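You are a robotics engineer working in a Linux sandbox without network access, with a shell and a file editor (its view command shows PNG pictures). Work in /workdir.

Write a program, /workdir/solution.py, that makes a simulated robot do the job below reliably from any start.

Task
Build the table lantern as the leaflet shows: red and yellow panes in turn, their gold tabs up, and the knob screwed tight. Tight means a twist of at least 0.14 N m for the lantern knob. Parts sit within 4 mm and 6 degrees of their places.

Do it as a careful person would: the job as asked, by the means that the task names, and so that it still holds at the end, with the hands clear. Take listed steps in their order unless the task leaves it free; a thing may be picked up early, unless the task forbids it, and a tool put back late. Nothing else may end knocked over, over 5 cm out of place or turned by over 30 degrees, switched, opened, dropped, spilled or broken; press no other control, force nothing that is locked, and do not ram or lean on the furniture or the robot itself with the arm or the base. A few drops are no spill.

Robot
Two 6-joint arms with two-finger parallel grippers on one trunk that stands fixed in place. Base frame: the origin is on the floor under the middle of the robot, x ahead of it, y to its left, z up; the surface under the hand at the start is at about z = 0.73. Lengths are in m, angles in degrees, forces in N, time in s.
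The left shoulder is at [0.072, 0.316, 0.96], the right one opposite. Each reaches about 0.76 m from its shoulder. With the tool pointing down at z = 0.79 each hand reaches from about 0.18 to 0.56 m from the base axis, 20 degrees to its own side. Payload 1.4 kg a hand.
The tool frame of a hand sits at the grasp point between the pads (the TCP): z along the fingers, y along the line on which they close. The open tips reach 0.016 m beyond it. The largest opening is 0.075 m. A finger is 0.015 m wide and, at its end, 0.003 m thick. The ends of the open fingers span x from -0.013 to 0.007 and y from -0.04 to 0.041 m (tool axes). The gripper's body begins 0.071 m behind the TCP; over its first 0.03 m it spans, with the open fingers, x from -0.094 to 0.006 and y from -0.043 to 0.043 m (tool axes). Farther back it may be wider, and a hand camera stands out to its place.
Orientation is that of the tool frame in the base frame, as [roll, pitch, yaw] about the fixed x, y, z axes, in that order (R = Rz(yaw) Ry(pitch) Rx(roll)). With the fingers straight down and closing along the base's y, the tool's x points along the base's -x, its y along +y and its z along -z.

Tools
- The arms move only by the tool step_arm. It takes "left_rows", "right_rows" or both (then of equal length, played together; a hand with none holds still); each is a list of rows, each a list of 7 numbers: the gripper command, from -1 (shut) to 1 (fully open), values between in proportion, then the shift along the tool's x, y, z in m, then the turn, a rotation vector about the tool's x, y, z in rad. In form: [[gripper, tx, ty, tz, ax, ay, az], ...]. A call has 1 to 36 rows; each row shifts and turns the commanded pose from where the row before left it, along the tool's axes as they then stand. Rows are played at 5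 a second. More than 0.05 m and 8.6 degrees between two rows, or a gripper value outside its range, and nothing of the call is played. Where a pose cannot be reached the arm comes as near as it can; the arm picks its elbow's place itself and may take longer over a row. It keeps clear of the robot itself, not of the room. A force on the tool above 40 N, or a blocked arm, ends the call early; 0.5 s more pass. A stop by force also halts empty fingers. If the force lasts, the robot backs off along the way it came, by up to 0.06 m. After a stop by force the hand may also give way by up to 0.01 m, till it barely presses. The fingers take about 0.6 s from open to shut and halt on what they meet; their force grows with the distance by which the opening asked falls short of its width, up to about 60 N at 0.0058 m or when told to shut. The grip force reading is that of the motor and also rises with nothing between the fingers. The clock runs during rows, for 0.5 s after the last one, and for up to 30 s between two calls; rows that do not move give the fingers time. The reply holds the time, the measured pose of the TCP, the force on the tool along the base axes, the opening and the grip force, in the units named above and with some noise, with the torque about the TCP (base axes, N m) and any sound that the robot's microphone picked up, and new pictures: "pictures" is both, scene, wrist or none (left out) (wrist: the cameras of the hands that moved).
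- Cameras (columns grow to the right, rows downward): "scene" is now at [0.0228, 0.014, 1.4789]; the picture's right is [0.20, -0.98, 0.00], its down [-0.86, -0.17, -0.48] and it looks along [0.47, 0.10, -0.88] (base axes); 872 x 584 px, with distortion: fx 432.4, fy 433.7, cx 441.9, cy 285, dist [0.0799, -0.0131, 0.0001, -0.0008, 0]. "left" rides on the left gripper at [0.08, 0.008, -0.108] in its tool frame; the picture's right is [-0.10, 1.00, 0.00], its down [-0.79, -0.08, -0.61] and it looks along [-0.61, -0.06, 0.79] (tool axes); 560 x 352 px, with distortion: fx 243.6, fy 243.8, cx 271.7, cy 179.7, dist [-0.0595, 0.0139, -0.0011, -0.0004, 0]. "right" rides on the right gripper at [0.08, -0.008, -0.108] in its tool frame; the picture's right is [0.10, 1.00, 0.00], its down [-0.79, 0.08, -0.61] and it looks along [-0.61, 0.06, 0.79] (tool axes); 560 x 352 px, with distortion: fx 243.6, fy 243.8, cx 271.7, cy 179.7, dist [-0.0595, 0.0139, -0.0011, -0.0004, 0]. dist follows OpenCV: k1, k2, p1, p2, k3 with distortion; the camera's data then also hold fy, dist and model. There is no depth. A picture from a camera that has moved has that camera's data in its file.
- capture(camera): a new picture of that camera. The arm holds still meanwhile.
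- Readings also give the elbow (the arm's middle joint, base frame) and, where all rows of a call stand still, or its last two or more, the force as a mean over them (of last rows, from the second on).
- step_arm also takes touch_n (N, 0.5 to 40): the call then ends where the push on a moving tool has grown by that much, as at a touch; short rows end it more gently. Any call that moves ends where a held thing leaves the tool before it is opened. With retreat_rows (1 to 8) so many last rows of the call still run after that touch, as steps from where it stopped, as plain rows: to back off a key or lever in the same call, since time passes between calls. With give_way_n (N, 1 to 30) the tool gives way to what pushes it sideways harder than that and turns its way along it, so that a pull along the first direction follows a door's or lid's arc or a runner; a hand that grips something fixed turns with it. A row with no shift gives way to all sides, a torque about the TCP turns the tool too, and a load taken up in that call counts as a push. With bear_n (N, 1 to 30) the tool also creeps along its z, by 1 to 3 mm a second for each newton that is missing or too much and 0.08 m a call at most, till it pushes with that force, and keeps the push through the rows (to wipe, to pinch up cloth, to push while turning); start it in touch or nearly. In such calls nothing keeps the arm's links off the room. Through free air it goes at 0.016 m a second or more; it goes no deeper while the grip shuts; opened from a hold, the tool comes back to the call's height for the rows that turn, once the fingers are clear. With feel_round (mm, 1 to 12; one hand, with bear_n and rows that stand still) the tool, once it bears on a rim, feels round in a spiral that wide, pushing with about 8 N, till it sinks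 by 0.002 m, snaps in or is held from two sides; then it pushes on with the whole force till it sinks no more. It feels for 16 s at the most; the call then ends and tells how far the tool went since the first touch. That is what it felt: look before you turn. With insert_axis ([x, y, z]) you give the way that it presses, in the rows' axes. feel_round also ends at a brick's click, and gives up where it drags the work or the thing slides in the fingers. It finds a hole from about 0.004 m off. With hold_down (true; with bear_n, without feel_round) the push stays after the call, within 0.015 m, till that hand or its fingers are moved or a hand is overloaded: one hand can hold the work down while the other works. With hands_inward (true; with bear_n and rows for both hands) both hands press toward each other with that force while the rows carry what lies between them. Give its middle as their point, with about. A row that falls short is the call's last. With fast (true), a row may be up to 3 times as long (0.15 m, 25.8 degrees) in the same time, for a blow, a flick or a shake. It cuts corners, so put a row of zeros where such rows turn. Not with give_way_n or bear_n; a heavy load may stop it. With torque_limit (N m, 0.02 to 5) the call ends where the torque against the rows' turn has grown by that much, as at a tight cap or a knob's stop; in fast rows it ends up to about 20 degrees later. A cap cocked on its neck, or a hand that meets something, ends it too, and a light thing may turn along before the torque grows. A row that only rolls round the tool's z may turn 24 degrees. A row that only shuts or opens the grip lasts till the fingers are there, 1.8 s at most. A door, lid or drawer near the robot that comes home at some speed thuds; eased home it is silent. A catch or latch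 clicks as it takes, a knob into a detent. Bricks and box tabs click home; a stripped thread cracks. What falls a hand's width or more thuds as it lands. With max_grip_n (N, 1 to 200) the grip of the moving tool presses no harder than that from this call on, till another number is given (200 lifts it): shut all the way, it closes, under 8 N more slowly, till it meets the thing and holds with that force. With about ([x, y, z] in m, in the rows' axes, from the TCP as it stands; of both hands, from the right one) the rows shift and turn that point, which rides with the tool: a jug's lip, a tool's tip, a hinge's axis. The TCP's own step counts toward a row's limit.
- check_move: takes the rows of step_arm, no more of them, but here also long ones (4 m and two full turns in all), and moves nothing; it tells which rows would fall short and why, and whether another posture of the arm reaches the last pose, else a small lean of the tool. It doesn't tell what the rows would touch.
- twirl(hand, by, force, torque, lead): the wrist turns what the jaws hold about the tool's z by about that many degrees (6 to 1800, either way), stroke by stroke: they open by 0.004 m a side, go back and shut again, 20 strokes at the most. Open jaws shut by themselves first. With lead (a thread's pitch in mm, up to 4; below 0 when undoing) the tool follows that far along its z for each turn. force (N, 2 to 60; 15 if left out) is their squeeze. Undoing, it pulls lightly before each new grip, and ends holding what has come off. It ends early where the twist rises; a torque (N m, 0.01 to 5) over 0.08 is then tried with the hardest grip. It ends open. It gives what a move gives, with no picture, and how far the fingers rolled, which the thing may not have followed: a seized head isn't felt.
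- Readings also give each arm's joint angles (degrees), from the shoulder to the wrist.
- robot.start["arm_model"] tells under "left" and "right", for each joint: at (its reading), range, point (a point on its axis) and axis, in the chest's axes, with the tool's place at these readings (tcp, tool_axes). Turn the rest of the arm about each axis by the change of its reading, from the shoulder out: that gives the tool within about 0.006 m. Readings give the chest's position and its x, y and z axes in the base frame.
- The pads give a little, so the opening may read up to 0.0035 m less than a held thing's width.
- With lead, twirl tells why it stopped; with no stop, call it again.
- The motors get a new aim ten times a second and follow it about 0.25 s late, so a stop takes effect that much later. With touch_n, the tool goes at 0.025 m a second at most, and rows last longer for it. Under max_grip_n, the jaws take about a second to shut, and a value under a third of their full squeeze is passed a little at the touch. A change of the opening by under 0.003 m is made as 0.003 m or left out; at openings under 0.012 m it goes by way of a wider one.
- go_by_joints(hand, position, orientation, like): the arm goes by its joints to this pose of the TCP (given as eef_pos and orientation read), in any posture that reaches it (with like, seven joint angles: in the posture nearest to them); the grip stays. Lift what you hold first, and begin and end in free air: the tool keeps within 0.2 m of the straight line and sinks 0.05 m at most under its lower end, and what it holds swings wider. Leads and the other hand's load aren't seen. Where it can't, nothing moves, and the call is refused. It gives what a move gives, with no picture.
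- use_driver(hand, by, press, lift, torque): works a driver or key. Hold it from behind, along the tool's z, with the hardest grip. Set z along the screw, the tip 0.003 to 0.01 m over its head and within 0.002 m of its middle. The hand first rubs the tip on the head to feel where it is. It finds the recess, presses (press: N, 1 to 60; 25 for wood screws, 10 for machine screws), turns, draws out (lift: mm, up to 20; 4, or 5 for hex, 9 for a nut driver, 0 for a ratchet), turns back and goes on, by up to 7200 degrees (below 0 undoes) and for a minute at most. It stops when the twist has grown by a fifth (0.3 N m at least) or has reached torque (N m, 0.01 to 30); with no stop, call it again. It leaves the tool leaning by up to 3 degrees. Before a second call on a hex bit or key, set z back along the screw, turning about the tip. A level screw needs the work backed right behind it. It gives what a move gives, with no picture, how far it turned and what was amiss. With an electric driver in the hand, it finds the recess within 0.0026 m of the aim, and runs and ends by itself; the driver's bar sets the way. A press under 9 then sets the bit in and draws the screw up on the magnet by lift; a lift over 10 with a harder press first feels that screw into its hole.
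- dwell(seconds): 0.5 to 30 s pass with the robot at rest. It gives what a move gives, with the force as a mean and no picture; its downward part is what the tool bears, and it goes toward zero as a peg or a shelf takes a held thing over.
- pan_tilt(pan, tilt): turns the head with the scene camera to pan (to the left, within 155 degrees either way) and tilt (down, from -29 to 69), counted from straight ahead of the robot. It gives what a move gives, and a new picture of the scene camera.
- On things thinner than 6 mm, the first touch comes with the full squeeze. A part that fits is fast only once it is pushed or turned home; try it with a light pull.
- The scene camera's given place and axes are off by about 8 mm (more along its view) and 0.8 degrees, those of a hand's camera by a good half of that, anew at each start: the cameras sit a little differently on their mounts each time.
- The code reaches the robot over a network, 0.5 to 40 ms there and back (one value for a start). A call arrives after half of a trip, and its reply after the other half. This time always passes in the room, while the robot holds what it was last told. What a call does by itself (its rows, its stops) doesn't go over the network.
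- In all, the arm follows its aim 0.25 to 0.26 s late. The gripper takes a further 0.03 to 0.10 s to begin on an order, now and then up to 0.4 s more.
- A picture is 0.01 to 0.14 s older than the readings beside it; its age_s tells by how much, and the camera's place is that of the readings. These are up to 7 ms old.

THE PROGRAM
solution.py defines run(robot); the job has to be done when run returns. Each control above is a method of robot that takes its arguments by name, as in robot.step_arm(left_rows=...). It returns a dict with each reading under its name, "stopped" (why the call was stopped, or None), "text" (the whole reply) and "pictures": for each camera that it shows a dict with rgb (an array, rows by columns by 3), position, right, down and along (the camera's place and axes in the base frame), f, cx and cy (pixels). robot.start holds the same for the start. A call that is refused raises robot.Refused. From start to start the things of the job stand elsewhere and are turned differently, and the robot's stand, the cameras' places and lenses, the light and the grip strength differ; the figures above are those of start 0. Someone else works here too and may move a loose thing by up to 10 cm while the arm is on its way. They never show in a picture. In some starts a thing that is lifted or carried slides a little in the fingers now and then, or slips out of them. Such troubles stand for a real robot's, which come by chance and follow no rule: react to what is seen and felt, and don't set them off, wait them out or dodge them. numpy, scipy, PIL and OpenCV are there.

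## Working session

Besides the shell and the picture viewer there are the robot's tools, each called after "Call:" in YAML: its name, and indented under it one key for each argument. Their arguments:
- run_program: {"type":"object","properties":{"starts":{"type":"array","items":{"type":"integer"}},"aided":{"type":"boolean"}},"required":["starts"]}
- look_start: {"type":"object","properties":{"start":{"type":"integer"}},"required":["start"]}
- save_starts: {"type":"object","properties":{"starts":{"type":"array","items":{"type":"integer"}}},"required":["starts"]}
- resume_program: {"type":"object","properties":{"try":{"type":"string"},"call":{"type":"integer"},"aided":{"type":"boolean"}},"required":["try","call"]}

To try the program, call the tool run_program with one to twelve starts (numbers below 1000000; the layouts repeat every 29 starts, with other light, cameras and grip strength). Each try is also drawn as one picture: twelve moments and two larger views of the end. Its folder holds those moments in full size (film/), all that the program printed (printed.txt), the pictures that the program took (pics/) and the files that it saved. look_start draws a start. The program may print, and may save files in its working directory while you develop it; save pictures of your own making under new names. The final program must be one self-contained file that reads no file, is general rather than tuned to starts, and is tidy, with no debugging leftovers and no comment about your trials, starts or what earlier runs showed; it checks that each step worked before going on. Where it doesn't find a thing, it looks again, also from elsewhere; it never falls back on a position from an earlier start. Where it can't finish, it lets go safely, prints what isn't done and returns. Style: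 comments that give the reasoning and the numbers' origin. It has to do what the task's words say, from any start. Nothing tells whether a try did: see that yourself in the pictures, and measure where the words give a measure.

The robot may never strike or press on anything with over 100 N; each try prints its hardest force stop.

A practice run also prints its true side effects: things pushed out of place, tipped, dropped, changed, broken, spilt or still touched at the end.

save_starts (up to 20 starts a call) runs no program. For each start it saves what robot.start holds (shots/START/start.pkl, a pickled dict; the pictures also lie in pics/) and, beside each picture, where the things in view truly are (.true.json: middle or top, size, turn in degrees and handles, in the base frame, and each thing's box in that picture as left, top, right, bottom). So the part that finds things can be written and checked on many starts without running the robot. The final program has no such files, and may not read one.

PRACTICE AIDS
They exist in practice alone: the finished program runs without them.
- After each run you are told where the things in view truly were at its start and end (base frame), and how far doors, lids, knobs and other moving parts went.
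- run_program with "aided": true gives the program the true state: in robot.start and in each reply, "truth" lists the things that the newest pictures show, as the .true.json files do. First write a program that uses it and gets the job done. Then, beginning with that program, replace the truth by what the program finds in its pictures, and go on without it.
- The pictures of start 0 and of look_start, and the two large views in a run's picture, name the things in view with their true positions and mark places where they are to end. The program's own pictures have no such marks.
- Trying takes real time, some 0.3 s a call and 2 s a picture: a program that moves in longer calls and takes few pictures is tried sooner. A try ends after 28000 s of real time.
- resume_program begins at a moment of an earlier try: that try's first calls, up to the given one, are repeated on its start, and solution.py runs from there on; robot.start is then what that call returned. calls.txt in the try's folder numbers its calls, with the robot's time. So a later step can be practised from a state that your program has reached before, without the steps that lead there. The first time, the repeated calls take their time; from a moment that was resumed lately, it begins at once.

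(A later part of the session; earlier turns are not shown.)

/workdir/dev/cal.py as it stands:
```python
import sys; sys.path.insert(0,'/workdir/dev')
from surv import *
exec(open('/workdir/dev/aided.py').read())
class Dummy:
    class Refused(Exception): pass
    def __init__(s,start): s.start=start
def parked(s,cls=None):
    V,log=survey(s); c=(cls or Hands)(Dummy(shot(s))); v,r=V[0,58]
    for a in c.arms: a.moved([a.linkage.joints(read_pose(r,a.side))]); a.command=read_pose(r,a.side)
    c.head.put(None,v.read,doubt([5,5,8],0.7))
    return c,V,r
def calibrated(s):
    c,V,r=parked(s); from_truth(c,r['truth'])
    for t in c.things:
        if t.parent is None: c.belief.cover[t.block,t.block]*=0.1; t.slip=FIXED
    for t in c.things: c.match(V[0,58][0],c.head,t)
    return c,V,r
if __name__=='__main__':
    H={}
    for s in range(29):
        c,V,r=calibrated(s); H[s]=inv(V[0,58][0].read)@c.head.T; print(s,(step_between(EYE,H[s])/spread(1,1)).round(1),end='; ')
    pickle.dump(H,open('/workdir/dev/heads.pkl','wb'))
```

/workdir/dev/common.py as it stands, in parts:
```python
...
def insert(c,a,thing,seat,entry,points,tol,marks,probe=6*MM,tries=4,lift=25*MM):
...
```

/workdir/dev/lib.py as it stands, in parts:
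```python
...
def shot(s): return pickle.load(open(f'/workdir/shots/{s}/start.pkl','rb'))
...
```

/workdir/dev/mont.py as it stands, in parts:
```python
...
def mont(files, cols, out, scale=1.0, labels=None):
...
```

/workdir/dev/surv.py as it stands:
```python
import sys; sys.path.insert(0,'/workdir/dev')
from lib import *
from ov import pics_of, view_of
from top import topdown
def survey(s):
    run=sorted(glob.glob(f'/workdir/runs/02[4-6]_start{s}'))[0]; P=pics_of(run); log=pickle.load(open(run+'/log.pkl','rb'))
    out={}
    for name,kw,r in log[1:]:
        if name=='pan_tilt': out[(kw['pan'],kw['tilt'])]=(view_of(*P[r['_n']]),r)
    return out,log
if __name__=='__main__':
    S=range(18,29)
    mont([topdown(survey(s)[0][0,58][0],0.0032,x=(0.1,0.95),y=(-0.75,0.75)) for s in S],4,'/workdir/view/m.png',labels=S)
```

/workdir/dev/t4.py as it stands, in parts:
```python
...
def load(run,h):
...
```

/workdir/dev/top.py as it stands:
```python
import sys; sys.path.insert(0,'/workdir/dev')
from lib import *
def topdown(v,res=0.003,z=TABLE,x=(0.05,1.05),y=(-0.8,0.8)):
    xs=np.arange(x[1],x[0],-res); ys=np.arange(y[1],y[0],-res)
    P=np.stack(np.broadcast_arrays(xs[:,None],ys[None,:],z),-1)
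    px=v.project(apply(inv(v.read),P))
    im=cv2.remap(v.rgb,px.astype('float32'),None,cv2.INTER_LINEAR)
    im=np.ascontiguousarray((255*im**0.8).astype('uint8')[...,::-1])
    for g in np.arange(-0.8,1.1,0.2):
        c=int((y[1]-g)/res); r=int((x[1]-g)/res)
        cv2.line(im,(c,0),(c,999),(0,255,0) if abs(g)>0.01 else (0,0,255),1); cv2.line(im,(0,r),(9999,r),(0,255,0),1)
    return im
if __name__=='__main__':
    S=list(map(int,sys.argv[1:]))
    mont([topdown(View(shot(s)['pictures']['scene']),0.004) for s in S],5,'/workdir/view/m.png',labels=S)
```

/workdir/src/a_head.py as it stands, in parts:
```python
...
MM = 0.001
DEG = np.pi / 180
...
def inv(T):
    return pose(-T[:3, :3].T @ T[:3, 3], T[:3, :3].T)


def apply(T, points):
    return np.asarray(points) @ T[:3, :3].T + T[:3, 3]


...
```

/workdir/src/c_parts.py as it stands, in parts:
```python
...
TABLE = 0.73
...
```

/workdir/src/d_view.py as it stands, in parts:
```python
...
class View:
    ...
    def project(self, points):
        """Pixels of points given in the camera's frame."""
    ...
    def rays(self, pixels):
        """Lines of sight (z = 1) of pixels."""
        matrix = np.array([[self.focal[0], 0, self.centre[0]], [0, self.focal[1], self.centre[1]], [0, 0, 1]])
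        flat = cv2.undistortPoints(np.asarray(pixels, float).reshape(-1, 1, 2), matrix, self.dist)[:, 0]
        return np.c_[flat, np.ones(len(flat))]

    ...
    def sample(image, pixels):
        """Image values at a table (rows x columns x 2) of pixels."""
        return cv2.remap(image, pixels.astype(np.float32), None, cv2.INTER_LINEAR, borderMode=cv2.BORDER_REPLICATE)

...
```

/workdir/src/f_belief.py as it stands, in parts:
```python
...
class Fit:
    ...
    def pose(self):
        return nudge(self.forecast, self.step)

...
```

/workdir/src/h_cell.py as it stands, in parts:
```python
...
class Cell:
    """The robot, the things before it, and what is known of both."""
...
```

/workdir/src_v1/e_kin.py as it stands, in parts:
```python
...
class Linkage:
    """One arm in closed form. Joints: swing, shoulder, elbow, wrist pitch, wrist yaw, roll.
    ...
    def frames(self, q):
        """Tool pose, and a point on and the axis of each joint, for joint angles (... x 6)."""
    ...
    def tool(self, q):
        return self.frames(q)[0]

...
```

View /workdir/view/m.png

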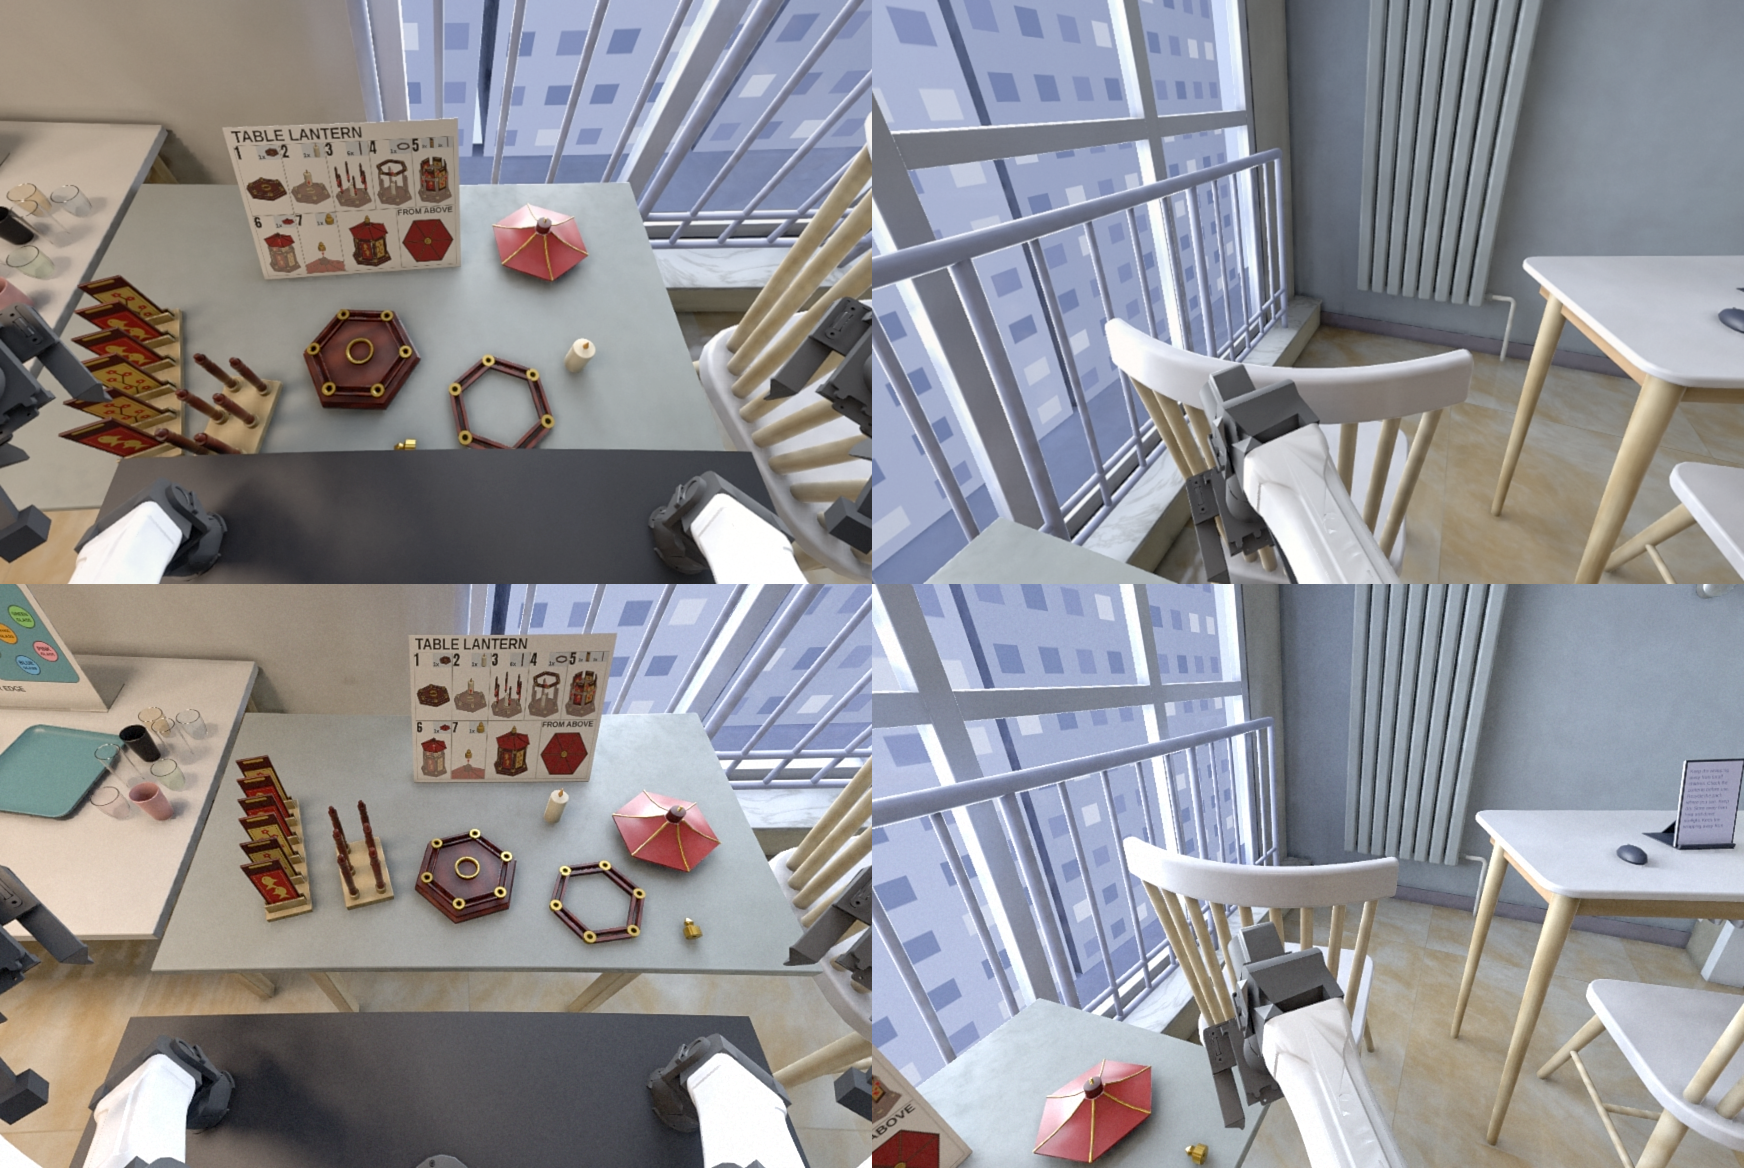

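```bash
cd /workdir; cat > dev/tri.py <<'E'
import sys; sys.path.insert(0,'/workdir/dev')
from surv import *
from scipy.optimize import least_squares
H=pickle.load(open('/workdir/dev/heads.pkl','rb'))
def ray(s,k,px):
    v=survey(s)[0][k][0]; T=v.read@H[s]; return T[:3,3],T[:3,:3]@v.rays([px])[0]
def ground(s,k,px,z=TABLE):
    o,d=ray(s,k,px); return o+d*(z-o[2])/d[2]
K=(0,58)
c6,c13=ground(6,K,(630,183)),ground(13,K,(697,128)); print('far right',c6,c13)
print('6 far-left',ground(6,K,(146,184)),'right edge',ground(6,K,(722,448)))
print('13 near-left',ground(13,K,(153,385)),'near',ground(13,K,(810,389)),'far-left',ground(13,K,(247,130)),'right',ground(13,K,(800,351)))
for s,px in [(6,[(222,128),(457,118),(460,265),(264,279)]),(13,[(408,51),(616,50),(590,199),(413,197)])]:
    v=survey(s)[0][K][0]; T=inv(v.read@H[s])
    def corners(p): return apply(pose([p[0],p[1],TABLE],p[2]*Z)@pose(turn=p[3]*Y),[[0,p[4]/2,p[5]],[0,-p[4]/2,p[5]],[0,-p[4]/2,0],[0,p[4]/2,0]])
    r=least_squares(lambda p:(v.project(apply(T,corners(p)))-px).ravel(),[.6,0,0,.3,.4,.27]); print(s,r.x,r.x[3]/DEG,r.fun.round(1))
for a,b in [((236,322),(255,255)),((598,352),(523,275)),((420,364),(390,281))]:
    (o1,d1),(o2,d2)=ray(6,(-70,25),a),ray(13,(-70,25),b); o1=o1-c6; o2=o2-c13
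    t=np.linalg.lstsq(np.c_[d1,-d2],o2-o1,rcond=None)[0]; print('chair rel far-right corner',o1+t[0]*d1,o2+t[1]*d2)
c=Linkage(shot(6),'right'); print(c.base); print(c.frames(Cell.PARK*[-1,1,1,1,1,1])[1],c.tool(Cell.PARK*[-1,1,1,1,1,1])[:3,3])
E
python3 dev/tri.py
```

```text
far right [ 0.8146 -0.4813  0.73  ] [ 0.9689 -0.68    0.73  ]
6 far-left [0.8172 0.7056 0.73  ] right edge [ 0.1916 -0.4746  0.73  ]
13 near-left [0.2725 0.5129 0.73  ] near [ 0.2673 -0.654   0.73  ] far-left [0.9611 0.5115 0.73  ] right [ 0.3388 -0.6696  0.73  ]
6 [0.5547 0.1599 0.0756 0.528  0.4229 0.3006] 30.252301751419893 [-0.1 -0.  -0.3  0.   0.3  0.1  0.1 -0.2]
13 [ 0.7273 -0.1455 -0.0088  0.5767  0.4268  0.3022] 33.041060754223665 [ 0.5 -0.3  0.1  0.3 -0.1 -0.6 -0.6  0.6]
chair rel far-right corner [-0.262  -0.1202  0.4412] [-0.2667 -0.1236  0.4386]
chair rel far-right corner [-0.8725 -0.2305  0.4382] [-0.8715 -0.2298  0.437 ]
chair rel far-right corner [-0.6159 -0.1148  0.4329] [-0.6148 -0.1141  0.4325]
[ 0.0601 -0.3     0.9599]
[[ 0.0601 -0.3     0.9599]
 [ 0.0742 -0.3141  0.9599]
 [-0.0458 -0.1941  1.1621]
 [ 0.1106 -0.3505  1.2835]
 [ 0.1327 -0.3726  1.2164]
 [ 0.1327 -0.3726  1.2164]] [ 0.1541 -0.394   1.0474]
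```

```bash
cd /workdir
python3 - <<'E'
import sys; sys.path.insert(0,'/workdir/dev')
from surv import *
ims=[]
for s in (0,5,12,22):
    v=survey(s)[0][0,58][0]; b=cv2.GaussianBlur(v.rgb,(0,0),1.2)
    w=(b[...,0]-b[...,2])/(b[...,0]+b[...,2]+0.05)
    ims.append(cv2.applyColorMap(np.clip((w+0.1)*510,0,255).astype('uint8'),cv2.COLORMAP_JET)[40:480])
H=pickle.load(open('/workdir/dev/heads.pkl','rb'))
for s,p in [(6,[0.5547,0.1599,0.0756,0.528]),(13,[0.7273,-0.1455,-0.0088,0.5767])]:
    v=survey(s)[0][0,58][0]; T=inv(v.read@H[s])@pose([p[0],p[1],TABLE],p[2]*Z)@pose(turn=p[3]*Y)
    P=np.stack(np.broadcast_arrays(0,np.arange(250,-250,-1)[None,:]*MM,np.arange(350,-50,-1)[:,None]*MM),-1)
    ims.append((255*v.sample(v.rgb,v.project(apply(T,P)))).astype('uint8')[...,::-1])
mont(ims,2,'/workdir/view/m.png')
E
```

```text
(no output)
```

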